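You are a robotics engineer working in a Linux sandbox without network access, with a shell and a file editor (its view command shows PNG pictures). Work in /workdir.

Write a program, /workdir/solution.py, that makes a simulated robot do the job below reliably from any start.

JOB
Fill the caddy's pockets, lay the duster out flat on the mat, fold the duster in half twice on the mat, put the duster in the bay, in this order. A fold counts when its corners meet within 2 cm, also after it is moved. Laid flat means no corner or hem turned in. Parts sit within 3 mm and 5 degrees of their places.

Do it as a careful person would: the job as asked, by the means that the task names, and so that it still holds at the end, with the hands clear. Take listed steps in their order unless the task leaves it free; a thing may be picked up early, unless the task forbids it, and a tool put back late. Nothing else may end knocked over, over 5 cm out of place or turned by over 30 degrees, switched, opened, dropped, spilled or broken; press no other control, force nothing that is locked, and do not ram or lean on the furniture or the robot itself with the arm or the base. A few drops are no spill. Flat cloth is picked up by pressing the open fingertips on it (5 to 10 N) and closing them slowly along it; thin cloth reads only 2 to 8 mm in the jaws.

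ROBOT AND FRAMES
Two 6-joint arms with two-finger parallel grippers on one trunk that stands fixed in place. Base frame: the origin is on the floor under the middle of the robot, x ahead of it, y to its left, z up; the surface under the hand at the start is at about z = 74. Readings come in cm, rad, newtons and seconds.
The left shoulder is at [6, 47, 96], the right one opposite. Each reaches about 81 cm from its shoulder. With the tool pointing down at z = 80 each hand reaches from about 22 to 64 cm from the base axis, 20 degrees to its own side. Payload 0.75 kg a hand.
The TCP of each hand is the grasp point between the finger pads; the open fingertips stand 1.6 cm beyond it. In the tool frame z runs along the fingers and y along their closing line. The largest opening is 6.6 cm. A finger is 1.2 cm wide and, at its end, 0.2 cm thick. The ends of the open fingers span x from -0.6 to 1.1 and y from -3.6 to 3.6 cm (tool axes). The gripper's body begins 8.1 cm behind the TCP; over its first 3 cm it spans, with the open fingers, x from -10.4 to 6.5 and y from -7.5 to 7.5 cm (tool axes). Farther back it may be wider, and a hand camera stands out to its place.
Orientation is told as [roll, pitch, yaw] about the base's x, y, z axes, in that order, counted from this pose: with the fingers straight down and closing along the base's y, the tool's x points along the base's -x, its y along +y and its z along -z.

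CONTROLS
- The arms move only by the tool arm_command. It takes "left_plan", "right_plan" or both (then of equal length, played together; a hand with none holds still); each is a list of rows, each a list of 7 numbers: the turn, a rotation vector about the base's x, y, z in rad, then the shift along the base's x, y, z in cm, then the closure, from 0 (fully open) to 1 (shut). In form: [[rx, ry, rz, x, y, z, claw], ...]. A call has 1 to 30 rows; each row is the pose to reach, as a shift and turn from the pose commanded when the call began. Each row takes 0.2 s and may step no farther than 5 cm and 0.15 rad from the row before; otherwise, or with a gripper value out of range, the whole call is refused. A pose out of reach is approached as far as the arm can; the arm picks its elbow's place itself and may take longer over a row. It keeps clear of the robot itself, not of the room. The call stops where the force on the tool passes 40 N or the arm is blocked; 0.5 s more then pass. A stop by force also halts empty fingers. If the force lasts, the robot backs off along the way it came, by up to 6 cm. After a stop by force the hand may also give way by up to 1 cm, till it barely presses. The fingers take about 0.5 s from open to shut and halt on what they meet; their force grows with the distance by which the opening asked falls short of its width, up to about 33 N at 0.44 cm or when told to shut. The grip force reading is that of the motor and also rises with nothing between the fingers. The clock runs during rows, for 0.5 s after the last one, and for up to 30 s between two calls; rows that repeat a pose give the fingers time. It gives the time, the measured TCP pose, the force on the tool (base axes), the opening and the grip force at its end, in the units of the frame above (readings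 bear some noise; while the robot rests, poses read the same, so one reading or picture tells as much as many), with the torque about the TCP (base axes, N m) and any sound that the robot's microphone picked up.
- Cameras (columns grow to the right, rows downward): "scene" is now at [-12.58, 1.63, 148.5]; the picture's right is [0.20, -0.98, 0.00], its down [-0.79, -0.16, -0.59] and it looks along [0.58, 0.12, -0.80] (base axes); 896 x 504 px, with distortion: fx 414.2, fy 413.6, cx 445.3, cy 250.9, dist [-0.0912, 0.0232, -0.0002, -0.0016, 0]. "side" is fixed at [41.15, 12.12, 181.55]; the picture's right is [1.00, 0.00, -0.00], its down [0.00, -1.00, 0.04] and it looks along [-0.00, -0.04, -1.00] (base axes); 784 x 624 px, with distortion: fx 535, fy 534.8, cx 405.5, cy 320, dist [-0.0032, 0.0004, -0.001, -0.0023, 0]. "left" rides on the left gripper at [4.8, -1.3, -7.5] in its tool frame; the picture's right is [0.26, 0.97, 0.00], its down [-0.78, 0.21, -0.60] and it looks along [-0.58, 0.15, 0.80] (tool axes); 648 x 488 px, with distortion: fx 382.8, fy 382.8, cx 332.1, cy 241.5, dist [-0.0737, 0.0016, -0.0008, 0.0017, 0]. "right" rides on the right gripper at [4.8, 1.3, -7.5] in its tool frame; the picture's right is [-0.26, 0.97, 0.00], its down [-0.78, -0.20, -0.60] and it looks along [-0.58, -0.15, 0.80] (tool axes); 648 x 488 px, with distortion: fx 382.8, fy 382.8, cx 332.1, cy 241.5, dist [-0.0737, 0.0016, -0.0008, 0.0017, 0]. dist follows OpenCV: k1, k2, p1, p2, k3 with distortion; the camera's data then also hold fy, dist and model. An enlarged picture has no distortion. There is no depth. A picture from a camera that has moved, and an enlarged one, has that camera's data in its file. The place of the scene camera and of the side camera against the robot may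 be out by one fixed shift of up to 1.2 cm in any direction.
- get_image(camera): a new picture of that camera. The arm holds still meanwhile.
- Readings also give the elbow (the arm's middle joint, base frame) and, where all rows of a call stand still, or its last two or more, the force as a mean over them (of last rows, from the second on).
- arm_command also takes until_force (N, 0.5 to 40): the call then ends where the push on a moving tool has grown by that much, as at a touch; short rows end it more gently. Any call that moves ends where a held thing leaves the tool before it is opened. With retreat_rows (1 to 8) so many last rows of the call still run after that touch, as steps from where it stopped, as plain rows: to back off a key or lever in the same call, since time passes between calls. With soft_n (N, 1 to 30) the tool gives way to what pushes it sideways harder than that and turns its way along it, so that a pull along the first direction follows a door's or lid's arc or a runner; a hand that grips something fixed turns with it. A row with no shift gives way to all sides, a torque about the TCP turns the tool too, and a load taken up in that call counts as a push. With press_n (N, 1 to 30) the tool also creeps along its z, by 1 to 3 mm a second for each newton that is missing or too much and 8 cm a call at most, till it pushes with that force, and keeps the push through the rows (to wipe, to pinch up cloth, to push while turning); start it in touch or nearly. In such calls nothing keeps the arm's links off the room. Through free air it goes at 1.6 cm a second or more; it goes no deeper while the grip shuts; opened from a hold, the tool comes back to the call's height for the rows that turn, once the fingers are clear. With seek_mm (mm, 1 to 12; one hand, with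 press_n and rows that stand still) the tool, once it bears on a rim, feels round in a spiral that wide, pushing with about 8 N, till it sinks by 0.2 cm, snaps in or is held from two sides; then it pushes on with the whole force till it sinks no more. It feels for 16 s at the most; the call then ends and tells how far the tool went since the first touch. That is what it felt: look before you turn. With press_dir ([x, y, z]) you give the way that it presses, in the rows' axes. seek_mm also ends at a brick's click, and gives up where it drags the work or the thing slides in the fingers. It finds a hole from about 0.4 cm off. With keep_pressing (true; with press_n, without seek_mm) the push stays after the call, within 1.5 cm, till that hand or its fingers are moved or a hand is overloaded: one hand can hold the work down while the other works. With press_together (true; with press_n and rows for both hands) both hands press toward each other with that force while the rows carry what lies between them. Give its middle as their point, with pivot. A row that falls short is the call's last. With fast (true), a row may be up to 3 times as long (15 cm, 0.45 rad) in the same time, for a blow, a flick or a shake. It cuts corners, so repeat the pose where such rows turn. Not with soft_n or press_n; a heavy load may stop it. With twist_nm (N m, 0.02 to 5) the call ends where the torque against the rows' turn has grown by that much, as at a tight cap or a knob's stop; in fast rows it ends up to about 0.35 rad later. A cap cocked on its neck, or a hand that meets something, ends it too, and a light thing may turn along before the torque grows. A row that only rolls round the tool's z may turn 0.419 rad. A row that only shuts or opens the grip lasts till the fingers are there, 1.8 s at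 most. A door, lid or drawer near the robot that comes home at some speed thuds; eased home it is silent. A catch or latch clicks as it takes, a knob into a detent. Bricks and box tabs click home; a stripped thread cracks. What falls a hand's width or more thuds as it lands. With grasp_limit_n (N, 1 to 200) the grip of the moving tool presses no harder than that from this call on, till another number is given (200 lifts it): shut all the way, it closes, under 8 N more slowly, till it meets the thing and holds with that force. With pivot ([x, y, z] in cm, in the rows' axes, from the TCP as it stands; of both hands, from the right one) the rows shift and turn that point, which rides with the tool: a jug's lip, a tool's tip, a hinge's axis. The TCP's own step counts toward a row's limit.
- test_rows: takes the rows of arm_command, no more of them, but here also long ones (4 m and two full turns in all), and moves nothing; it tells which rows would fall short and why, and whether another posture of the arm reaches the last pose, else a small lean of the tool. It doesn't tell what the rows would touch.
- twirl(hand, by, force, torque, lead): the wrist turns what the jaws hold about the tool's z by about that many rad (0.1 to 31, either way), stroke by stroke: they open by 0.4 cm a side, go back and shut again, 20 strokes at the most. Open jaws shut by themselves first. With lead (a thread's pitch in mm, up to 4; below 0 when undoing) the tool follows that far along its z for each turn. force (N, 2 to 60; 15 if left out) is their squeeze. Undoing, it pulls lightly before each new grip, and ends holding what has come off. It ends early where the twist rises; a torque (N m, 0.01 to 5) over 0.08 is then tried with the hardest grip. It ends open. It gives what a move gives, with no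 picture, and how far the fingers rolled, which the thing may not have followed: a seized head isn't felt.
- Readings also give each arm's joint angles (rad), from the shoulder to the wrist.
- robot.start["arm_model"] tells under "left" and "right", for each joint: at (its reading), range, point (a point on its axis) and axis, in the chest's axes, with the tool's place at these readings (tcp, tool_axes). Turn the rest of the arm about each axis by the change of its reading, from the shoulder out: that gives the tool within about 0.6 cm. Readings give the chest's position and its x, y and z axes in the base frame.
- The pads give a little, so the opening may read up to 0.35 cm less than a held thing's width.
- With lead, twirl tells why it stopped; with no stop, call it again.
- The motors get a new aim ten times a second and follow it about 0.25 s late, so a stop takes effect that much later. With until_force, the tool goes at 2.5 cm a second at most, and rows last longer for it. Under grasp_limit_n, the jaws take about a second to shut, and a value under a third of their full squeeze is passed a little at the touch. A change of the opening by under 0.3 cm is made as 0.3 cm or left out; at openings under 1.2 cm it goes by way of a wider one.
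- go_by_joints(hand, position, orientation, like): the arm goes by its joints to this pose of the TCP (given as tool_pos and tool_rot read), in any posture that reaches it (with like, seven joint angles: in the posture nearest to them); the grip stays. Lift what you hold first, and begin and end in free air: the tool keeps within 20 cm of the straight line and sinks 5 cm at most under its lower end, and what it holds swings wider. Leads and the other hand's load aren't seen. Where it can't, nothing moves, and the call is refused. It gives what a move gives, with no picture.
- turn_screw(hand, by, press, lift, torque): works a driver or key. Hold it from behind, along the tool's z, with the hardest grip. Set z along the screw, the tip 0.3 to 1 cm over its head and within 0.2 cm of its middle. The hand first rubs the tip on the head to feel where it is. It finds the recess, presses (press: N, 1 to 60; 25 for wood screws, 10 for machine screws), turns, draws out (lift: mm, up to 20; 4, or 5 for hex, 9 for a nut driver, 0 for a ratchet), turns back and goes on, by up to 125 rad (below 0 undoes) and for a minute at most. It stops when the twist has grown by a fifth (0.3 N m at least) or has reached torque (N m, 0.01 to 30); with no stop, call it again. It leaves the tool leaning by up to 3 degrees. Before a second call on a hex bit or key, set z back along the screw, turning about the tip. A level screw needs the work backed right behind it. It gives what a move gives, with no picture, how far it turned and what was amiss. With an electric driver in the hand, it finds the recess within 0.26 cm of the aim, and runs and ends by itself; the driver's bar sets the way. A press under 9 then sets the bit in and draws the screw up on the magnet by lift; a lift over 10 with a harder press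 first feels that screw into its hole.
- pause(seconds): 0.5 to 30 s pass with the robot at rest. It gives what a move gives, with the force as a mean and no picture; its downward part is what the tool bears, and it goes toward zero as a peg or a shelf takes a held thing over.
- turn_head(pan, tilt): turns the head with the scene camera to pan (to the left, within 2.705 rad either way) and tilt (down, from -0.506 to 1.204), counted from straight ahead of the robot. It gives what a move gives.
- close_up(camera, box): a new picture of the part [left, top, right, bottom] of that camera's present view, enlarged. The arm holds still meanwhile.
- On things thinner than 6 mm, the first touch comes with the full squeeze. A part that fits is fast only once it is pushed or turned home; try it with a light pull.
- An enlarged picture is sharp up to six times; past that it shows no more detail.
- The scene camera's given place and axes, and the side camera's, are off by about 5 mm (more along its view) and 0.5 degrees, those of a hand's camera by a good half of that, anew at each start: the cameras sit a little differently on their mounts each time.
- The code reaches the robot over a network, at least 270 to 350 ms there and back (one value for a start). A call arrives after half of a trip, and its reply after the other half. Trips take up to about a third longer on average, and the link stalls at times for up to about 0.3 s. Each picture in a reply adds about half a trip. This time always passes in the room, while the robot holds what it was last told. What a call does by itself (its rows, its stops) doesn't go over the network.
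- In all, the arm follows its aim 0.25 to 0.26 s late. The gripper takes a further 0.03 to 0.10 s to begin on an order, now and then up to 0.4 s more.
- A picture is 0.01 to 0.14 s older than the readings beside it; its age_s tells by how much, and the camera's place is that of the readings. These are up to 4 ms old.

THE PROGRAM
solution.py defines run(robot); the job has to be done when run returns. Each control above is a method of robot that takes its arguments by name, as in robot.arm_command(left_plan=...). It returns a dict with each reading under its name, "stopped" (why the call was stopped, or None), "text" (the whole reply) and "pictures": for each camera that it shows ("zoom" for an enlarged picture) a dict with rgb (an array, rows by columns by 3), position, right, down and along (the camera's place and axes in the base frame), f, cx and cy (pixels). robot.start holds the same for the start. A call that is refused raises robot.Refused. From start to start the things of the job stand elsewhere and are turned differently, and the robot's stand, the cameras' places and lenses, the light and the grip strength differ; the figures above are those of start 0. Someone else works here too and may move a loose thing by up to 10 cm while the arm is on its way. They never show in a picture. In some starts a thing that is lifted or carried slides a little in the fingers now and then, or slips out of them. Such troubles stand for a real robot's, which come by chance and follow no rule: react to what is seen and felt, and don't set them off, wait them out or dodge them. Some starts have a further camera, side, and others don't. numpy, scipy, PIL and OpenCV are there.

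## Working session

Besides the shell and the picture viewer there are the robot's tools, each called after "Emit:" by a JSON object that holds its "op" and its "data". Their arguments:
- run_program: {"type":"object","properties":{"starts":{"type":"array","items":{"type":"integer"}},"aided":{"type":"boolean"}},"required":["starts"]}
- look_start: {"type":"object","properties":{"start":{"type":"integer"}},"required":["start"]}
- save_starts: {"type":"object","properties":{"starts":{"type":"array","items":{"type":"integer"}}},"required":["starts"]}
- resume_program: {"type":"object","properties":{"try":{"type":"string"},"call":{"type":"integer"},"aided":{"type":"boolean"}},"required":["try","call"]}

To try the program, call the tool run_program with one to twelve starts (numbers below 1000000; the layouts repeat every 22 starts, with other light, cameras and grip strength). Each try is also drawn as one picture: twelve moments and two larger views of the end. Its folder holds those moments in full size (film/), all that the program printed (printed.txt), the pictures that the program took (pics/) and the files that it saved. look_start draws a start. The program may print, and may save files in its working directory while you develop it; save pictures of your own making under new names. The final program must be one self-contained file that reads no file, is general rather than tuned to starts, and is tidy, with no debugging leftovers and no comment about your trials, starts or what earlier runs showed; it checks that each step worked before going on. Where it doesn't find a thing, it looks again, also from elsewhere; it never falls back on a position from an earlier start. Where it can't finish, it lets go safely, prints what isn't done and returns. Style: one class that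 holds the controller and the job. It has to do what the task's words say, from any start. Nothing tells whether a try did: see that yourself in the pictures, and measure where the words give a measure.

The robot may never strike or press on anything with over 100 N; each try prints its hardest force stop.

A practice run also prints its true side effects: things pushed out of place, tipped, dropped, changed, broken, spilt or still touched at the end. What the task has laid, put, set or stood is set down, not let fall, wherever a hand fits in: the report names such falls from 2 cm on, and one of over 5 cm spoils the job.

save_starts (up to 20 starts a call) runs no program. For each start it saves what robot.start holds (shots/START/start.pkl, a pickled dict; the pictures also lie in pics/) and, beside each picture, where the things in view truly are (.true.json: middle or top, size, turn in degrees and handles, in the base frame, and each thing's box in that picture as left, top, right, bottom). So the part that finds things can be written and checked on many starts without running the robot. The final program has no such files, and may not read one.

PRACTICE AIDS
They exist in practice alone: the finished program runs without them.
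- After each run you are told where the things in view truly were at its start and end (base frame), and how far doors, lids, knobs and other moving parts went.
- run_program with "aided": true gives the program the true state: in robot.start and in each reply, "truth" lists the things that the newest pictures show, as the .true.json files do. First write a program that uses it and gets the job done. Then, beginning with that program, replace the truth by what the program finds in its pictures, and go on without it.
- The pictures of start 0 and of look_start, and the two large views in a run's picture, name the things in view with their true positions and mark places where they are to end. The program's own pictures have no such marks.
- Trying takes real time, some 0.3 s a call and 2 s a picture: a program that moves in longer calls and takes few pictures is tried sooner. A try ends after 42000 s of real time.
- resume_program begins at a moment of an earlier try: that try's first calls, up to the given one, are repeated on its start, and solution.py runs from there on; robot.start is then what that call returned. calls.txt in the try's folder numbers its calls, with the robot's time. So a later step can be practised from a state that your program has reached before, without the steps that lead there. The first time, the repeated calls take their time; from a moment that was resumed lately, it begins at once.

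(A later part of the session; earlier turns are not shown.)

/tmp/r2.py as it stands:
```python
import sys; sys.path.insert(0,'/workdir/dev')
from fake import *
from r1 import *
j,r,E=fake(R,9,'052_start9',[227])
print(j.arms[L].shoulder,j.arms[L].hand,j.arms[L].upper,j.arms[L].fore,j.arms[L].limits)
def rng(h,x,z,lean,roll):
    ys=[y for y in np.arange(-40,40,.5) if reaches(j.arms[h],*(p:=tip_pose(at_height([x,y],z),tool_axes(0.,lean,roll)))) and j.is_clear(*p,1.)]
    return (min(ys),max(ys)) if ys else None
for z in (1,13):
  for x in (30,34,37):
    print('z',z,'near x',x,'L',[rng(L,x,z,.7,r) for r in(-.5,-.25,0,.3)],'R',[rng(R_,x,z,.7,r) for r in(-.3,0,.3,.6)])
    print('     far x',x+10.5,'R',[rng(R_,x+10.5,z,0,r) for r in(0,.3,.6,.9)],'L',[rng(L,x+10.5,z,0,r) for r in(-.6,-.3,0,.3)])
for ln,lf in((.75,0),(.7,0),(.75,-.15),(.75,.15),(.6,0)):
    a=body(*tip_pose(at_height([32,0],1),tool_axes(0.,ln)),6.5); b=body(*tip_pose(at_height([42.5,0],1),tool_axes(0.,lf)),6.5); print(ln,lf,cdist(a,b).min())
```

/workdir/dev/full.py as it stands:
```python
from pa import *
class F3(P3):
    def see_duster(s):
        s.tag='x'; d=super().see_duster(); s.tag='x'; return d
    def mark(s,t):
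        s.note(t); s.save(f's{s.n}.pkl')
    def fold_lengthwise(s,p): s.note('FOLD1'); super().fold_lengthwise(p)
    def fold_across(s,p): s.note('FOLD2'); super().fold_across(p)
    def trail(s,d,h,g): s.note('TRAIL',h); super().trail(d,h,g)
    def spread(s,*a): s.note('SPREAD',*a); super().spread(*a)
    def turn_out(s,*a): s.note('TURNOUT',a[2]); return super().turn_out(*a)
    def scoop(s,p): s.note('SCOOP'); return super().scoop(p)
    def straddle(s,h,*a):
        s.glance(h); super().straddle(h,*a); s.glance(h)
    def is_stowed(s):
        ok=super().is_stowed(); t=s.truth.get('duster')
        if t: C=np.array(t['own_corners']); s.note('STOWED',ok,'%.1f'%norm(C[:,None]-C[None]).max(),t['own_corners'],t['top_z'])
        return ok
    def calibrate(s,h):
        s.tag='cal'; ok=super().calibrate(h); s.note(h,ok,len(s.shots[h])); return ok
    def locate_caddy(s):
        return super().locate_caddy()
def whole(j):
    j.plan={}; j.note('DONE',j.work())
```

```bash
cd /workdir; sed -n '/def fold_lengthwise/,/def bay_centre/p' dev/f_078.py | head -120
```

```text
    def fold_lengthwise(self, poses):
        """Hang the duster from its middle line and lay it down with the crease toward the robot."""
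        if not self.pinch(poses):
            self.put_back(*SIDE)
            return
        hold, end = Bag(facing=True), np.array([max(self.mat.centre[0] - 14, 34.0), self.work_centre()[1]])
        self.hang_between(hold, end + [19, 0], 15.5, speed=10, rest=3)
        self.lay_down(self.apart(hold, [(end + [back, 0], height)
                                        for back, height in ((14, 11.5), (8, 9.5), (1.5, 4.5), (0, 3.2), (0, 1.0))]), 10)
        self.let_go(SIDE, np.array([-3.5, 0]))
        self.laid = [end + [0, side * hold.width / 2] for side in (1, -1)]

    def packet_path(self, hand, end, yaw, points, slant=0.0):
        """Waypoints that lead a packet by its crease to an end, from points (distance before it, height, roll)."""
        trail = across(toward(yaw))
        return {hand: [(end + back * trail, height, tool_axes(yaw, 0.0, roll) @ about_z(slant), -SIDE[hand] * trail)
                       for back, height, roll in points]}

    def lay_packet(self, hand, slant=0.4):
        """Hang the packet up and lay it on the mat, slanting, so that its lowest corner trails under the others."""
        end = np.maximum(self.mat.centre - [7.5, 11.5], [40, 2 if hand == LEFT else -30])
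        self.carry({hand: [(self.tip(hand), 11.0, self.goal(hand)[1]), *self.packet_path(hand, end, 0.2, [(22, 16.0, 0)], slant)[hand]]},
                   speed=10, rest=3)
        self.lay_down(self.packet_path(hand, end, 0.2, ((19, 12.5, 0.18), (7, 8.5, 0.42), (1.5, 3.4, 0.6), (0, 1.2, 0.6)), slant), 10)
        self.laid = [end + [side * CLOTH / 4, 0] for side in (1, -1)]

    def fold_across(self, strip):
        """Fold the strip in half toward the caddy.

        Only at the crease does a plain pinch take both layers. So a ridge is raised there first;
        it runs across the strip, and the fingers then gather it at the strip's middle.
        """
        hand = LEFT if strip.centre[1] > 0 else RIGHT
        crease, ahead = strip.corners[1:3].mean(0), toward(strip.yaw)
        pose = self.stance(hand, at_height(crease + 1.2 * ahead, 0.3), strip.yaw, gap=WIDE_GAP)
        if pose and self.pinch({hand: pose}, WIDE_GAP, strip.centre):
            self.travel({hand: [(pose[0] + 4 * UP,), (pose[0] + 0.5 * UP,), (None, None, 2.0), (pose[0] + 6 * UP,)]}, speed=9)
            if self.nip(hand, crease + 8 * ahead, strip.yaw):
                self.lay_packet(hand)
                self.let_go([hand], np.array([0, -3.0]))
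                return
        self.park(hand)

    def see_shape(self):
        duster = self.see_duster()
        return duster and duster.shape

    def fold_twice(self):
        """Lay the duster flat and fold it, beginning anew where a fold goes wrong. The packet's shape, or None."""
        for poses in iter(self.lay_flat, None):
            self.fold_lengthwise(poses)
            shape = self.see_shape()
            for _ in range(3):
                if not (shape and is_strip(shape) and self.is_on_mat(shape)):
                    break
                self.fold_across(shape)
                shape = self.see_shape()
                if shape and is_packet(shape) and self.is_on_mat(shape):
                    return shape
        return None

    # ------------------------------------------------------------ stowing

    def bay_centre(self):
```

```bash
cd /workdir; for f in x1 x2 x3 x4 z1 z2 z3 z4 q1 q2 q3 q4 q5 q6 q7 q8 q9 q10 q11 r1 r2 r3 r4 r5 r6 r7 r8 r9 r10; do echo "$f: $(grep -oE 'def [a-z_0-9]+' dev/$f.py | cut -c5- | tr '\n' ' ') $(grep -E '^\s+"[a-zA-Z]' dev/$f.py | tr -s ' ' | cut -c1-110 | tr '\n' ' ')"; done; for f in cl2 t4 t5 t8 t9 t10 t11 t12 t13 t14 t15 t16; do echo "$f: $(grep -oE 'def [a-z_0-9]+' dev/$f.py | cut -c5- | tr '\n' ' ')"; done
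```

```text
x1: blocks work_centre late corners err reaching spread fold_lengthwise err1 nudge fold_across fake_bay cycle main  
x2: hem_between apart best_pair open_further gather2 spread release fold_lengthwise err2 fold_across look_corner cycle main   "exact corners (a,b) and inward normal if the outline runs straight from a to b and squares off at both ends" 
x3: fit_quad see_duster flat_pinches ear iron step spread hang_and_lay fold_across redo spread_of cycle main   "four straight sides through the middles of the outline's sides" 
x4: level tilted held_axes lowest held lead lower lay unhand snap err4 ear bend_back step open_further spread fold_lengthwise nudge cross_pinches fold_across stow_test cycle config main  
z1: has_time nxt corners spread_of err1 err4 pinch open_further spread trail fold_lengthwise lead_packet scoop packet_look tidy back_to_mat packet_loop round_ cycle rot config main  
z2: probe low_view first_fold_pinches fold2 scoop2 bay2 resumed main  
z3: err4 own fold2 clasp unclasp main  
z4: err4 crimp fold2 restraddle hang_in_bay main  
q1: pic grip2 trial strip_state main  
q2: own clasp arc main  
q3: flip_path main  
q4: rolled lead left_end slip_out flip main  
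q5: clasp2 rel flip2 slide main  
q6: spans squeeze widen look main  
q7: nip hang_lay main  
q8: seed main  
q9: hang_len relay main  
q10: relay2 main  
q11: main  
r1: has_time corners spread_of err1 err4 pic pinch open_further draw_along fold_lengthwise nip lay_packet packet_look packet_loop round_ cycle config main test  
r2: strip_state spans arch duo lead2 main  
r3: err4 swivel facing nip2 hang_lay turn_to stow2 main  
r4: hpic nip2 line relay main  
r5: turn_to go up main  
r6: ridge straddle2 main  
r7: nip3 line main  
r8: arch1 pair go2 fold_arch main  
r9: bite astride main  
r10: packet_state scoop2 pleat tow back main  
cl2: about_x hp go touch nip resync unnip away look edge_spots toward_pass trial soft firm level lay_pass fold1 scoop feather mfold2 straddle 
t4: 
t5: 
t8: 
t9: 
t10: 
t11: 
t12: res 
t13: 
t14: 
t15: 
t16: 
```

```bash
cd /workdir; cat dev/all.py; cat dev/dbg.py | head -60; sed -n 1,60p dev/x1.py
```

```text
"sheet of all pictures: all.py RUN cols [first last]"
import sys; sys.path.insert(0,'/workdir/dev')
from dbg import *
cols=int(sys.argv[2]); w=1800//cols; h=w*2//3; ims=[]; lo,hi=map(int,sys.argv[3:5]) if len(sys.argv)>3 else (0,9999)
for e in loadlog(sys.argv[1]):
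    if not lo<=e['n']<=hi: continue
    v=getview(e); im=v.rgb[:,:,::-1].copy(); f=min(w/im.shape[1],h/im.shape[0]); im=cv2.resize(im,None,fx=f,fy=f,interpolation=cv2.INTER_AREA)[:h,:w]
    if 'duster' in e['truth']:
        C=totable(e,e['truth']['duster']['own_corners']); _,far,near=e.get('err') or (0,[0,3],[1,2])
        for k,c in zip([far[0],near[0],near[1],far[1]],[(0,0,255),(255,0,255),(255,0,0),(255,255,255)]): cv2.circle(im,tuple(int(a*f) for a in np.clip(project(v,C[k]),-999,9999)),3,c,1)
    t=np.zeros((h,w,3),np.uint8); t[:im.shape[0],:im.shape[1]]=im
    for c,th in(((0,0,0),3),((255,255,255),1)): cv2.putText(t,f"n{e['n']} {e['tag']}",(3,14),0,.5,c,th)
    ims.append(t)
ims+=[np.zeros((h,w,3),np.uint8)]*(-len(ims)%cols)
cv2.imwrite('/workdir/v/s.png',np.vstack([np.hstack(ims[i:i+cols]) for i in range(0,len(ims),cols)]))
import sys,time,pickle,os
from job import *
np.set_printoptions(precision=2, suppress=True, linewidth=200)
cv2.setNumThreads(1)
class Dbg(CaddyJob):
    def __init__(s,robot):
        s.out=open('log.txt','w'); s.n=0; s.t0=time.time(); s.truth={}; s.log=[]; s.tag=None
        st=robot.start
        if 'arm_model' not in st:
            s.robot=robot; return
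        s.keep(st); super().__init__(robot)
    def keep(s,r):
        for t in r.get('truth') or []: s.truth[t['name']]=t
    def call(s,c,**k):
        r=super().call(c,**k); s.n+=1; s.keep(r)
        if r.get('stopped') and 'until_force' not in k: s.note('   STOPPED '+str(r['stopped']))
        if c in('get_image','close_up'):
            P=next(iter(r['pictures'].values()))
            s.log.append(dict(n=s.n,cam=k['camera'],tag=s.tag,pic={a:b for a,b in P.items() if a!='rgb'},read={a:b for a,b in s.state.items() if a not in('pictures','text','truth')},truth=dict(s.truth),fix=s.scene_fix,arms={h:Bag(**vars(a)) for h,a in s.arms.items()},mat=s.mat,gap=dict(s.gap)))
            pickle.dump(s.log,open('log.pkl','wb'))
        return r
    def note(s,*a): print(f"[{s.n}|p{len(s.log)}|t{s.state['t']:.0f}|r{time.time()-s.t0:.0f}]",*a,file=s.out,flush=True)
    def show(s,tag,*hs):
        s.note(tag,*(f"{h[0]}: p={s.pose(h)[0]} e={s.pose(h)[0]-s.goal(h)[0]} F={s.state[h+'_wrist_force']} o={s.opening(h)} g={s.state[h+'_grasp_force']}" for h in hs))
    def side(s,pts):
        w=s.frame['side']; px=project(w,pts).reshape(-1,2); size=np.array(w.rgb.shape[1::-1])
        lo=np.clip(px.min(0),0,size-40); hi=np.clip(px.max(0),lo+39,size)
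        return s.grab('side',[int(v) for v in np.r_[lo,hi]])
    def save(s,name=None):
        d={k:v for k,v in vars(s).items() if k not in('robot','out','log','shots')}
        pickle.dump(d,open(name or f'state{s.n}.pkl','wb')); s.note('saved state')
    def restore(s,name):
        st=s.robot.start; vars(s).update(pickle.load(open(name,'rb'))); s.t0=time.time(); s.shots={h:[] for h in SIDE}
    def off(s):
        "table frame minus true frame, at the mat"
        return np.r_[s.mat.centre-np.array(s.truth['mat']['top'][:2]),0]
    def to_table(s,P):
        P=np.array(P,float); m=np.array(s.truth['mat']['top']); return (P-m)@about_z(s.mat.yaw).T+at_height(s.mat.centre,0.)
    def dus(s,tag=''):
        d=s.truth['duster']; s.note('duster',tag,d['own_corners'],'open',d['lies_open'],'top',d['top_z']); return s.to_table(d['own_corners'])
def box(c,r,h=0.):
    return at_height(np.array(c)[:2]+r*np.array([[1,1],[1,-1],[-1,1],[-1,-1.]]),h)
def loadlog(run):
    import glob
    run=sorted(glob.glob(f'/workdir/runs/{run}' if 'start' in run else f'/workdir/runs/{run}*'))[0]
    log=pickle.load(open(run+'/log.pkl','rb')); fs=[f for f in sorted(glob.glob(run+'/pics/*.png'),key=lambda f:int(os.path.basename(f).split('_')[0])) if not os.path.basename(f).startswith('000')]
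    for e,f in zip(log,fs[len(fs)-len(log):] if 0<len(fs)-len(log)<3 else fs): e['file']=f
    return log
def getview(e):
    v=view_of({**e['pic'],'rgb':cv2.imread(e['file'])[:,:,::-1].copy()}); h=e['cam']
    if h=='scene': return posed(v,v.place+e['fix'][1],e['fix'][0]@v.axes)
    if h=='side': return v
    return hand_view(e['arms'][h],Bag(view=v,reading=getread(e,h)))
def getread(e,h): return np.array(e['read'][h+'_tool_pos']),Rotation.from_euler('xyz',e['read'][h+'_tool_rot']).as_matrix()@DOWNWARD
def getpose(e,h): return true_pose(e['arms'][h],*getread(e,h))
def totable(e,P):
    m=np.array(e['truth']['mat']['top']); return (np.array(P,float)-m)@about_z(e['mat'].yaw).T+at_height(e['mat'].centre,0.)
L,R_=LEFT,RIGHT
def start_no(): 
    import re
from full import *
import job
LAND={'A':(2,4.5,4.5),'B':(2,0,9),'C':(1,6.7,0),'D':(3.5,2.25,8),'E':(0,2.25,5)}
class X(F3):
    limit=3300
    def blocks(s,besides=None): return []
    def work_centre(s,on_mat=True): return super().work_centre(True)
    def late(s): return time.time()-s.t0>s.limit
    def corners(s): return s.to_table(s.truth['duster']['own_corners'])
    def err(s,tag):
        C=s.corners(); t=s.truth['duster']; s.note('ERR',tag,'max %.1f'%norm(C[:,None]-C[None]).max(),'top %.1f'%(t['top_z']-74),*[c for c in C-np.r_[C.mean(0)[:2],74]])
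    def reaching(s,hand,spot,height,yaw,lean=0.,roll=0.):
        spot=at_height(spot,height); out=unit((spot-s.arms[hand].shoulder)[:2]); twist=wrap(heading(out)-yaw)
        more=np.arange(lean,.8,.08) if abs(twist)<1.1 and not roll else []
        opts=[(0.,0.,l) for l in more]+[(t,sh,more[-1] if len(more) else lean) for t,sh in sorted(product(np.arange(0,.1 if roll else 1.2,.04),(0,.1,.25)),key=lambda c:c[0]+3*c[1])]
        for short in np.arange(0,30,1.5):
            for tilt,share,l in opts:
                axes=turn(tilt*np.r_[-across(out),0])@turn(np.r_[roll*toward(yaw),0])@tool_axes(yaw+share*twist,l)
                pose=tip_pose(spot-np.r_[short*out,0],axes)
                if reaches(s.arms[hand],*pose) and s.is_clear(*pose,0.): return pose
            if roll: return s.reaching(hand,spot,height,yaw,lean,np.sign(roll)*max(abs(roll)-.1,0))
        return s.goal(hand)
    def spread(s,way,on_mat):
        v=s.lands[s.handled['spread']%len(s.lands)]; s.handled['spread']+=1; o,f,d=LAND[v]; s.note('SPREAD',way,on_mat,v)
        centre,width,way=s.work_centre(),s.hand_span()+.8,np.array([way,0])
        s.hang_between(centre-8*way,width,30.); width=s.pull_taut(centre-8*way,width,30.)
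        hem=centre+CLOTH/2*way; end=hem-(.3+f+d)*way
        s.carry(s.apart([(hem-33*way,width,27.)]),rest=3)
        s.lay_down(s.apart([(p,width,h) for p,h in((hem-20*way,14),(end+(o-1.5)*way,5.5),(end+o*way,4.2),(end,1.))]))
        s.note('  down',*[f"{h[0]} {s.tip(h)} o={s.opening(h)}" for h in SIDE])
        s.correct({h:(s.pose(h)[0]+(TABLE+.15-s.tip(h)[2])*UP,s.pose(h)[1]) for h in SIDE},.3)
        s.travel({h:[(s.goal(h)[0]+np.r_[(f-2.25)*way,0],None,4.5)] for h in SIDE},rows=4,rest=1)
        if d: s.travel({h:[(s.goal(h)[0]+np.r_[d*way+[0,.5*SIDE[h]],0],)] for h in SIDE},speed=8,rest=1,press_n=3,press_dir=[0,0,-1])
        s.park(*SIDE); s.laid=[hem-4.8*way+[0,side*width/2] for side in(1,-1)]
    def fold_lengthwise(s,poses):
        roll,over,sweep=s.f1; s.note('FOLD1',s.f1); C0=s.corners()
        if not s.pinch(poses): s.smooth_out(SIDE,[0,0]); return
        width=s.hand_span()+.8+s.wide
        end=np.array([np.clip(42,*(s.mat.centre[0]+np.array([-8,8])))-5.,s.work_centre()[1]])
        s.hang_between(end+[16,0],width,15.5,speed=10,rest=3)
        P=s.apart([(end+[b,0],width,h) for b,h in((12,12),(1.5-over,4.5),(-over,3.2),(0,1.))])
        s.lay_down({h:[(*p[:3],.12 if roll else p[3],SIDE[h]*roll*k) for p,k in zip(P[h],(.3,1,1,1))] for h in SIDE},10)
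        s.note('  down',*[f"{h[0]} {s.tip(h)} z={s.pose(h)[1][:,2]}" for h in SIDE])
        s.let_go(SIDE,np.array([-sweep,0])); s.laid=[end+[0,side*width/2] for side in(1,-1)]
        o=np.argsort(-C0[:,0]); s.far=sorted(o[:2],key=lambda k:-C0[k,1]); s.near=sorted(o[2:],key=lambda k:-C0[k,1])
    def err1(s,tag):
        C=s.corners(); E=[C[b]-C[a] for a,b in zip(s.far,s.near)]; s.note('ERR',tag,*E,'top %.1f'%(s.truth['duster']['top_z']-74)); return E
    def nudge(s,shape):
        C=s.corners(); poses={}; drags={}
        for h,a,b in zip(SIDE,s.far,s.near):
            drags[h]=(C[a]-C[b])*[1,1,0]; spot=C[b][:2]+[-6.,-2.2*SIDE[h]]
            poses[h]=s.stance(h,at_height(spot,.5),-SIDE[h]*np.pi/2,.3,0.)
        if not all(poses.values()): s.note('no nudge'); return
        s.come_down(poses,1.)
        s.travel({h:[(),(),(),(s.goal(h)[0]+drags[h]+.4*unit(drags[h]),)] for h in SIDE},speed=3,rest=2,press_n=2,press_dir=[0,0,-1]); s.park(*SIDE)
    def fold_across(s,shape):
        deep,lift,roll=s.f2; s.note('FOLD2',s.f2)
        hand=L if shape.centre[1]>5 else R_; out=toward(shape.yaw); middle=shape.centre+0.0*across(out)
        crease=s.stance(hand,at_height(middle-(shape.size[0]/2-deep)*out,.3),shape.yaw,gap=6.5)
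        if not(crease and s.pinch({hand:crease},6.5,shape.centre)): s.park(hand); return
```

```bash
cd /workdir; cat dev/q2.py dev/q4.py dev/q5.py dev/r2.py | cut -c1-260; for r in 57 58 59 60 67 68; do echo == $r; grep -E "ERR|up " runs/0${r}_start9/log.txt | cut -d']' -f2- | cut -c1-150 | head -12; done
```

```text
from q1 import *
class Q2(Q):
    def own(s,tag,h):
        s.tag='probe own '+tag; s.grab(h,[130,110,530,410]); s.err4(tag); s.tag=None
    def clasp(s,hand,spot,inward,bite=3.6,gap=4.5,roll=.05,press=.6,floor=0.,look=True):
        yaw=heading(-across(inward)); flip=abs(wrap(yaw-heading(spot-s.arms[hand].shoulder[:2])))>np.pi/2
        pose=s.stance(hand,at_height(spot+(bite-gap/2)*inward,floor+.15),wrap(yaw+np.pi*flip),roll=-roll if flip else roll,gap=gap)
        if pose is None: s.note('no clasp pose'); return None
        s.come_down({hand:pose},gap,5.); s.correct({hand:pose},press); s.note('  pressed',s.tip(hand),s.state[hand+'_wrist_force'])
        s.gather({hand:level(gap/2*inward)}); s.take_up([hand])
        if look: s.own('clasped',hand)
        return pose
    def arc(s,hand,a,b,points,axes,speed=10):
        s.lay_down({hand:[(a+p*(b-a),h,axes,unit(b-a)) for p,h in points]},speed)
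HIGH=((.12,5.),(.3,9.5),(.5,11.)),((.72,9.),(.92,4.),(1.,1.3))
LOW=((.15,3.5),(.5,5.)),((.85,4.),(1.,1.3))
def main(j):
    sh=strip_state(j); h=R_; u=toward(sh.yaw); v=across(u); deep=11.
    j.clasp(h,sh.corners[2]+deep*u,v); axes=tool_axes(sh.yaw)
    j.lay_down({h:[(j.tip(h)[:2]-[0,7.],1.5,axes)]},8); j.pic('dragged',j.corners().mean(0)[:2]-4*u)
    C=j.corners(); a=j.tip(h)[:2]; b=a+v*((C[j.far[0]][:2]-a)@v-2.5); m=(a+b)/2
    for name,(up,down) in(('high',HIGH),('low',LOW)):
        j.arc(h,a,b,up,axes); j.pic(name+' mid',m,10.); j.arc(h,a,b,down,axes); j.pic(name,m+5*v)
        if name=='high': j.arc(h,a,b,((.72,9.),(.5,11.),(.25,8.),(.05,3.),(0,1.5)),axes); j.pic('back',m)
    j.let_go([h],3*v); j.pic('free',m+7*v)
from q2 import *
class Q4(Q2):
    def rolled(s,hand,spot,height,yaw,roll):
        for r in sorted(np.arange(-1.05,1.06,.05),key=lambda r:abs(r-roll)):
            pose=tip_pose(at_height(spot,height),tool_axes(yaw,0.,r))
            if reaches(s.arms[hand],*pose) and s.is_clear(*pose,1.5): return pose
    def lead(s,hand,yaw,points,speed=12):
        for spot,height,roll in points:
            place,axes=s.rolled(hand,spot,height,yaw,roll)
            s.travel({hand:[(place+(s.goal(hand)[0]-s.pose(hand)[0])*UP,axes)]},speed=speed)
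        s.note('  led',s.tip(hand),s.pose(hand)[1][:,2],'FL',s.corners()[s.far[0]])
    def left_end(s,centre,yaw):
        s.tag='leftend'; d=find_duster(s.scene(box(centre,14,0.)),square(centre,[12,10],yaw)); s.err4('leftend'); s.tag=None
        s.note('  left end',d.shape.corners[:2],d.shape.sides); return d.shape
    def slip_out(s,hand,gap=1.6,run=4.):
        place,axes=s.goal(hand); way=unit(level(-axes[:,2]))
        s.travel({hand:[(None,None,gap),(),(place+run*way+1.*UP,),(place+1.5*run*way+7*UP,)]},speed=9); s.park(hand)
    def flip(s,h,sh,left_y,bite=2.4,deep=7.4,top=11.5,low=2.3,roll=1.0,short=2.2):
        u=toward(sh.yaw); v=across(u); s.note('strip',sh.corners,'FL',s.corners()[s.far[0]])
        s.clasp(h,sh.corners[3]-deep*u,v,bite=bite,gap=3.5,look=False); s.pic('clasped',sh.centre-7*v)
        d=max(sh.corners[0][1]-left_y,0); a=s.tip(h)[:2]-d*v
        s.lead(h,sh.yaw,[(a+.7*d*v,2.,0.),(a,2.,-.5)])
        e=s.left_end(sh.centre+(7-d)*v,sh.yaw); b=e.corners[0]-deep*u-short*v; m=(a+b)/2
        P=[(a+p*(b-a),top*np.sqrt(1-(2*p-1)**2),-r*roll) for p,r in((.08,.5),(.25,.5),(.5,.6),(.75,.85),(.92,1.))]
        s.lead(h,sh.yaw,P); s.pic('near',m+5*v,4.); s.lead(h,sh.yaw,[(b,low,-roll)],9); s.pic('down',m+5*v); s.own('down',h)
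        s.slip_out(h); s.pic('free',m+7*v)
def main(j):
    sh=strip_state(j); j.flip(R_,sh,-9.6); j.save('pk.pkl')
    p=j.see_shape(); j.note('packet',p.corners,p.sides)
    if j.scoop2(R_,p): j.bay2(p); j.pic('bay',j.bay_centre())
from q4 import *
class Q5(Q4):
    def clasp2(s,hand,spot,yaw,bite=2.9,gap=3.8,press=.25,lag=.55):
        v=across(toward(yaw)); pose=s.stance(hand,at_height(spot+(bite-gap/2)*v,.15),yaw,roll=.05,gap=gap)
        s.come_down({hand:pose},gap,5.); s.correct({hand:pose},press); s.note('  pressed',s.tip(hand),s.state[hand+'_wrist_force'])
        s.travel({hand:[(s.goal(hand)[0]+level(lag*v),)]},speed=4)
        s.gather({hand:level(gap/2*v)}); s.note('  shut',s.tip(hand),s.state[hand+'_wrist_force']); s.take_up([hand])
    def rel(s,h):
        C=s.corners(); s.note('   rel tip: lower',C[s.near[1]]-s.tip(h),'upper',C[s.far[1]]-s.tip(h))
    def flip2(s,h,sh,left_y,deep=7.4,top=11.3,low=2.3,roll=1.0,short=4.):
        u=toward(sh.yaw); v=across(u)
        s.clasp2(h,sh.corners[3]-deep*u,sh.yaw); s.pic('clasped',sh.centre-7*v); s.rel(h)
        d=max(sh.corners[0][1]-left_y,0); a=s.tip(h)[:2]-d*v
        s.lead(h,sh.yaw,[(a+.7*d*v,1.5,0.),(a,1.5,0.)])
        e=s.left_end(sh.centre+(7-d)*v,sh.yaw); s.rel(h); b=e.corners[0]-deep*u-short*v; m=(a+b)/2
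        P=[(a+p*(b-a),top*np.sqrt(1-(2*p-1)**2),-r*roll) for p,r in((.08,0.),(.25,.1),(.5,.3),(.75,.7),(.92,1.))]
        s.lead(h,sh.yaw,P[:3]); s.pic('mid',m,10.); s.rel(h); s.lead(h,sh.yaw,P[3:]+[(b,low,-roll)],10); s.pic('down',m+5*v); s.rel(h)
        s.slip_out(h); s.pic('free',m+7*v)
    def slide(s,h,spot,by,force=3,tag=''):
        C0=s.corners(); pose=s.stance(h,at_height(spot,.6),heading(spot-s.arms[h].shoulder[:2]),gap=0.)
        s.travel({h:[(np.r_[s.goal(h)[0][:2],max(s.goal(h)[0][2],pose[0][2]+5)],),(pose[0]+5*UP,pose[1],0.),(pose[0]+1.*UP,)]},rest=1); s.correct({h:pose},-.4)
        t0=s.tip(h); g=s.goal(h)[0]
        s.travel({h:[(g,)]*4+[(g+level(by)*k,) for k in np.linspace(.2,1,5)]+[(g+level(by),)]},press_n=force,press_dir=[0,0,-1])
        t1=s.tip(h); F=s.state[h+'_wrist_force']; s.aim[h]=s.reading(h); s.shift(h,5*UP,speed=12)
        s.pic('slid '+tag,C0.mean(0)[:2]-[5,5]); D=s.corners()-C0
        s.note('  SLIDE',tag,by,'tip',t1-t0,t1[2]-74,F,'\n      L1',D[s.near[0]],'L2',D[s.far[0]],'L3',D[s.far[1]],'L4',D[s.near[1]])
def main(j):
    sh=strip_state(j); h=R_; j.flip2(h,sh,-5.5)
    for k in range(3):
        C=j.corners()[:,:2]; top=C[j.near[1]]; err=(C[j.near[0]]+C[j.far[0]])/2-top
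        if norm(err)<1.: err=np.array([0,1.5])
        j.slide(h,top-[2.2,2.2],err+.4*unit(err),force=(3,3,6)[k],tag=str(k))
    j.park(h); j.pic('end',j.corners().mean(0)[:2]-[7,7])
from r1 import *
def strip_state(j):
    j.restore('/workdir/runs/053_start9/s16.pkl'); j.n=0; j.log=[]
    for k in('first_force','hem_along','limit'): vars(j).pop(k,None)
    return j.see_shape()
class R2(R):
    def spans(s):
        C=s.corners(); return np.array([norm(C[s.far[0]]-C[s.far[1]]),norm(C[s.near[0]]-C[s.near[1]])])
    def arch(s,sh,wide=7.5,narrow=3.6):
        v=across(toward(sh.yaw)); c=sh.corners.mean(0)
        P={h:s.stance(h,at_height(c+SIDE[h]*wide*v,.4),sh.yaw,gap=0.,roll=-.62*SIDE[h]) for h in SIDE}
        s.come_down(P,0.,5.)
        s.travel({h:[(),(),(),(s.goal(h)[0]-level(SIDE[h]*(wide-narrow+.4)*v),)] for h in SIDE},speed=4,rest=2,press_n=3,press_dir=[0,0,-1])
        s.pic('arch',c); s.note('  spans',s.spans(),[s.tip(h)[:2]-c for h in SIDE])
        for h in SIDE: s.aim[h]=s.reading(h)
        s.travel({h:[(s.goal(h)[0]+2*UP+level(SIDE[h]*v),),(s.goal(h)[0]+9*UP+level(SIDE[h]*8*v),)] for h in SIDE},speed=12)
        s.pic('arch free',c); s.note('  spans',s.spans())
    def duo(s,hold,spot,height,roll,yaw=0.):
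        P={}
        for h,(along,lean) in hold.items():
            for r in sorted(np.arange(-.6,1.,.05),key=lambda r:abs(r-roll)):
                pose=tip_pose(at_height(spot+along*toward(yaw),height),tool_axes(yaw,lean,r))
                if reaches(s.arms[h],*pose) and s.is_clear(*pose,1.): P[h]=pose; break
            else: s.note('NO POSE',h,spot,height); P[h]=s.goal(h)
        return P
    def lead2(s,hold,points,speed=10,rest=0):
        for spot,z,roll in points:
            s.travel({h:[(p+(s.goal(h)[0]-s.pose(h)[0])*UP,a)] for h,(p,a) in s.duo(hold,np.array(spot,float),z,roll).items()},speed=speed,rest=rest)
        s.note('  led',*[f'{h[0]} {s.tip(h)} {s.pose(h)[1][:,2]} o={s.opening(h)}' for h in hold])
def main(j):
    sh=strip_state(j); c=sh.corners.mean(0); j.arch(sh)
    hold={L:(-5.2,.72),R_:(5.2,0.)}
    P=j.duo(hold,c,1.,0.,sh.yaw); j.travel({h:[(p+[0,10*SIDE[h],9],a,6.5)] for h,(p,a) in P.items()}); j.come_down(P,6.5,8.); j.pic('open',c)
    j.gather({h:0. for h in SIDE}); j.take_up(SIDE); j.pic('held',c); j.note('  spans',j.spans())
    x=c[0]; e=-12.
    j.lead2(hold,[(c,7.,0.),((x,c[1]+3),13.5,.2),((x,e+17),13.5,.4)]); j.call('pause',seconds=.5); j.pic('hang',[x,e+17],12.); j.note('   hang length %.1f'%(j.tip(R_)[2]-j.corners()[:,2].min()))
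    for k in range(2):
        j.lead2(hold,[((x,e+15),11.,.4),((x,e+7),7.5,.2),((x,e+1.5),3.2,0.),((x,e),1.2,0.)]); j.pic('down',[x,e+4])
        if k==0: j.lead2(hold,[((x,e+6),9.,0.),((x,e+17),13.5,.4)])
    j.let_go(SIDE,np.array([0,-4.])); j.pic('free',[x,e+3])
== 57
   up r [ 39.94 -15.32  75.01] o=0.25 g=32.0
 ERR clasped max 27.3 top 4.9 | inL [-0.7 -0.1 -0.1] | inR [ -3.39 -27.09   1.6 ] | outR [ -2.99 -26.19   4.7 ]
 ERR dragged max 27.7 top 6.0 | inL [-0.7  0.1 -0.1] | inR [ -4.19 -27.19   2.8 ] | outR [ -3.89 -26.09   5.8 ]
 ERR high mid max 22.1 top 15.8 | inL [-0.8  0.1 -0.1] | inR [ -3.76 -16.29  12.8 ] | outR [ -3.45 -15.29  15.6 ]
 ERR high max 6.6 top 5.6 | inL [-0.8  0.  -0.1] | inR [-3.32 -5.29  2.1 ] | outR [-2.51 -3.69  4.8 ]
 ERR back max 27.7 top 5.6 | inL [-0.7  0.2  0. ] | inR [ -4.19 -27.19   2.7 ] | outR [ -3.49 -25.49   5.5 ]
 ERR low mid max 17.7 top 7.8 | inL [-0.7  0.2  0. ] | inR [ -4.06 -16.59   4.6 ] | outR [ -2.65 -15.29   7.5 ]
 ERR low max 6.3 top 5.1 | inL [-0.7  0.1  0. ] | inR [-3.52 -4.89  1.9 ] | outR [-2.01 -3.39  4.7 ]
 ERR free max 5.4 top 4.1 | inL [-0.7  0.1  0. ] | inR [-2.51 -3.29  3.5 ] | outR [-0.7  1.   1.8]
== 58
   up r [ 36.64 -16.19  75.2 ] o=0.21 g=32.4
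 ERR clasped max 29.1 top 3.9 | inL [-0.7 -0.3 -0.1] | inR [ -2.2  -28.89   2.9 ] | outR [ -1.9  -28.49   3.7 ]
 ERR dragged max 28.9 top 4.6 | inL [-0.8 -0.2 -0.1] | inR [ -3.3  -28.49   3.6 ] | outR [ -2.9  -27.99   4.4 ]
 ERR mid max 22.1 top 14.0 | inL [-0.8 -0.2 -0.1] | inR [ -3.56 -16.99  13.6 ] | outR [ -3.26 -16.89  13.8 ]
 ERR near max 10.9 top 9.2 | inL [-0.8 -0.2 -0.1] | inR [-2.62 -5.69  8.9 ] | outR [-1.92 -4.59  9.  ]
 ERR down max 5.5 top 5.1 | inL [-0.7 -0.2 -0.1] | inR [-2.71 -3.79  3.  ] | outR [-1.81 -1.59  4.4 ]
 ERR down max 5.5 top 5.1 | inL [-0.7 -0.2 -0.1] | inR [-2.71 -3.79  3.  ] | outR [-1.8  -1.39  4.4 ]
 ERR free max 4.5 top 3.9 | inL [-0.8 -0.2 -0.2] | inR [-3.39  2.91  0.3 ] | outR [-1.19  3.5   0.3 ]
   up l [39.43  3.57 74.53] o=0.19 g=32.4
 ERR clasped max 5.0 top 4.1 | inL [-0.7 -0.3 -0.1] | inR [-4.2  -0.69  2.4 ] | outR [-1.99  3.21  0.1 ]
 ERR clasp4 max 5.0 top 4.1 | inL [-0.7 -0.3 -0.1] | inR [-4.2  -0.69  2.4 ] | outR [-1.99  3.21  0.1 ]
 ERR up max 12.7 top 8.7 | inL [-0.7 -0.3 -0.1] | inR [-4.17  8.31  8.5 ] | outR [2.21 3.99 0.4 ]
== 59
   up r [ 36.47 -15.94  74.95] o=0.21 g=32.4
 ERR clasped max 28.8 top 3.8 | inL [-0.7  0.4  0. ] | inR [ -2.8  -27.59   1.8 ] | outR [ -4.4  -27.98   3.2 ]
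 ERR leftend max 26.8 top 6.4 | inL [-0.8  0.4  0. ] | inR [  0.91 -25.9    4.9 ] | outR [ -0.29 -25.5    6.3 ]
 ERR near max 7.3 top 9.2 | inL [-0.8  0.5  0. ] | inR [-1.5  -0.39  6.2 ] | outR [-2.6   0.81  6.8 ]
 ERR down max 5.6 top 5.1 | inL [-0.8  0.4  0. ] | inR [-2.09  2.01  1.8 ] | outR [-3.29  3.41  2.9 ]
 ERR down max 5.6 top 5.1 | inL [-0.8  0.4  0. ] | inR [-2.09  2.01  1.8 ] | outR [-3.29  3.41  2.9 ]
 ERR free max 6.5 top 3.3 | inL [-0.8  0.5  0. ] | inR [-1.49  2.21  0.1 ] | outR [-3.98  5.11  0.5 ]
 ERR open max 6.6 top 3.2 | inL [-0.8  0.5  0. ] | inR [-1.39  2.2   0.  ] | outR [-3.98  5.21  0.5 ]
 ERR shut max 6.6 top 3.4 | inL [-0.7  0.6  0. ] | inR [-0.69  2.2   0.1 ] | outR [-3.48  5.61  0.5 ]
   up r [ 33.06 -20.64  75.67] o=0.29 g=32.2
 ERR dragged max 6.6 top 7.6 | inL [-1.   0.7  0. ] | inR [-0.79  1.7   0.  ] | outR [-4.28  5.01  0.5 ]
 ERR downbay max 5.5 top 3.7 | inL [-0.9  1.4 -0.1] | inR [-0.7  1.1  0.5] | outR [-3.49  3.91  1.8 ]
== 60
   up r [ 36.7  -14.82  75.62] o=0.23 g=32.0
 ERR clasped max 28.0 top 4.7 | inL [-0.7  0.  -0.1] | inR [ -2.09 -27.29   3.6 ] | outR [ -2.6  -27.49   4.5 ]
 ERR leftend max 28.1 top 5.4 | inL [-0.8  0.3  0. ] | inR [  0.71 -26.9    4.7 ] | outR [ -0.19 -27.3    5.3 ]
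 ERR mid max 17.5 top 15.1 | inL [-0.8  0.4  0. ] | inR [ -2.24 -10.09  12.3 ] | outR [-2.13 -9.99 14.  ]
 ERR down max 5.1 top 4.8 | inL [-0.8  0.4  0. ] | inR [-2.8   0.21  1.4 ] | outR [-4.29  2.01  1.9 ]
 ERR free max 5.5 top 5.1 | inL [-0.8  0.4  0. ] | inR [-2.7   0.31  0.6 ] | outR [-4.69  2.42  1.6 ]
 ERR slid 0 max 5.5 top 4.5 | inL [-0.7  0.4  0. ] | inR [-2.1   0.41  0.7 ] | outR [-4.29  3.01  1.6 ]
 ERR slid 1 max 5.5 top 4.5 | inL [-0.7  0.5  0. ] | inR [-2.    0.51  0.7 ] | outR [-4.19  3.31  1.5 ]
 ERR slid 2 max 5.5 top 4.5 | inL [-0.8  0.5  0. ] | inR [-2.    0.61  0.7 ] | outR [-3.99  3.51  1.5 ]
 ERR end max 5.5 top 4.5 | inL [-0.8  0.5  0. ] | inR [-2.    0.61  0.7 ] | outR [-3.99  3.51  1.5 ]
== 67
   up l [42.61  9.15 75.9 ] o=0.21 g=32.1 r [ 42.86 -15.99  76.06] o=0.21 g=31.3
 ERR fold1 [-1.3  1.2  0. ] [0.81 1.7  0.  ] top 2.6
   up r [31.1  -3.79 75.34] o=0.38 g=32.3
   up r [37.46 -3.76 74.8 ] o=0.29 g=31.7
 ERR nip max 22.7 top 6.0 | inL [-0.9  1.4  0. ] | inR [  0.93 -20.3    0.  ] | outR [ -0.37 -21.3    0.1 ]
 ERR down max 8.8 top 5.0 | inL [-0.49  1.5  -0.6 ] | inR [-1.21 -1.6  -0.6 ] | outR [-8.11 -2.97 -0.2 ]
 ERR fold2 max 8.9 top 3.4 | inL [-0.7  1.4 -0.4] | inR [-1.11 -1.8  -0.5 ] | outR [-8.11 -3.57 -0.5 ]
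== 68
 ERR arch max 22.4 top 3.8 | inL [-0.7 -0.4 -0.1] | inR [ -1.08 -22.4   -0.1 ] | outR [ -0.88 -22.2    0.1 ]
 ERR arch free max 22.9 top 3.9 | inL [-0.8 -0.4 -0.1] | inR [ -0.78 -22.9   -0.1 ] | outR [ -0.48 -22.7    0.  ]
 ERR open max 24.0 top 3.7 | inL [-0.7 -0.3 -0.1] | inR [ -0.48 -24.    -0.1 ] | outR [ -0.28 -23.8    0.  ]
   up l [32.26 -3.01 76.58] o=0.46 g=31.6 r [41.86 -4.21 75.78] o=0.44 g=31.6
 ERR held max 22.2 top 5.3 | inL [-0.7 -0.2 -0.1] | inR [ -2.78 -21.99  -0.1 ] | outR [ -2.48 -21.89   0.  ]
 ERR hang max 4.4 top 18.7 | inL [-0.51 -1.8  -0.5 ] | inR [-0.71 -2.7   2.8 ] | outR [-0.41 -2.7   3.5 ]
 ERR down max 8.9 top 4.9 | inL [-0.  -0.6 -0.1] | inR [-0.73 -7.2  -0.1 ] | outR [-1.13 -8.8  -0.1 ]
 ERR down max 8.9 top 4.8 | inL [-0.01 -3.8  -0.5 ] | inR [-0.62 -6.7  -0.5 ] | outR [-1.73 -8.69 -0.5 ]
 ERR free max 7.7 top 4.8 | inL [-0.61 -3.1  -1.4 ] | inR [-1.92 -5.29 -1.3 ] | outR [-3.02 -6.89 -1.4 ]
```

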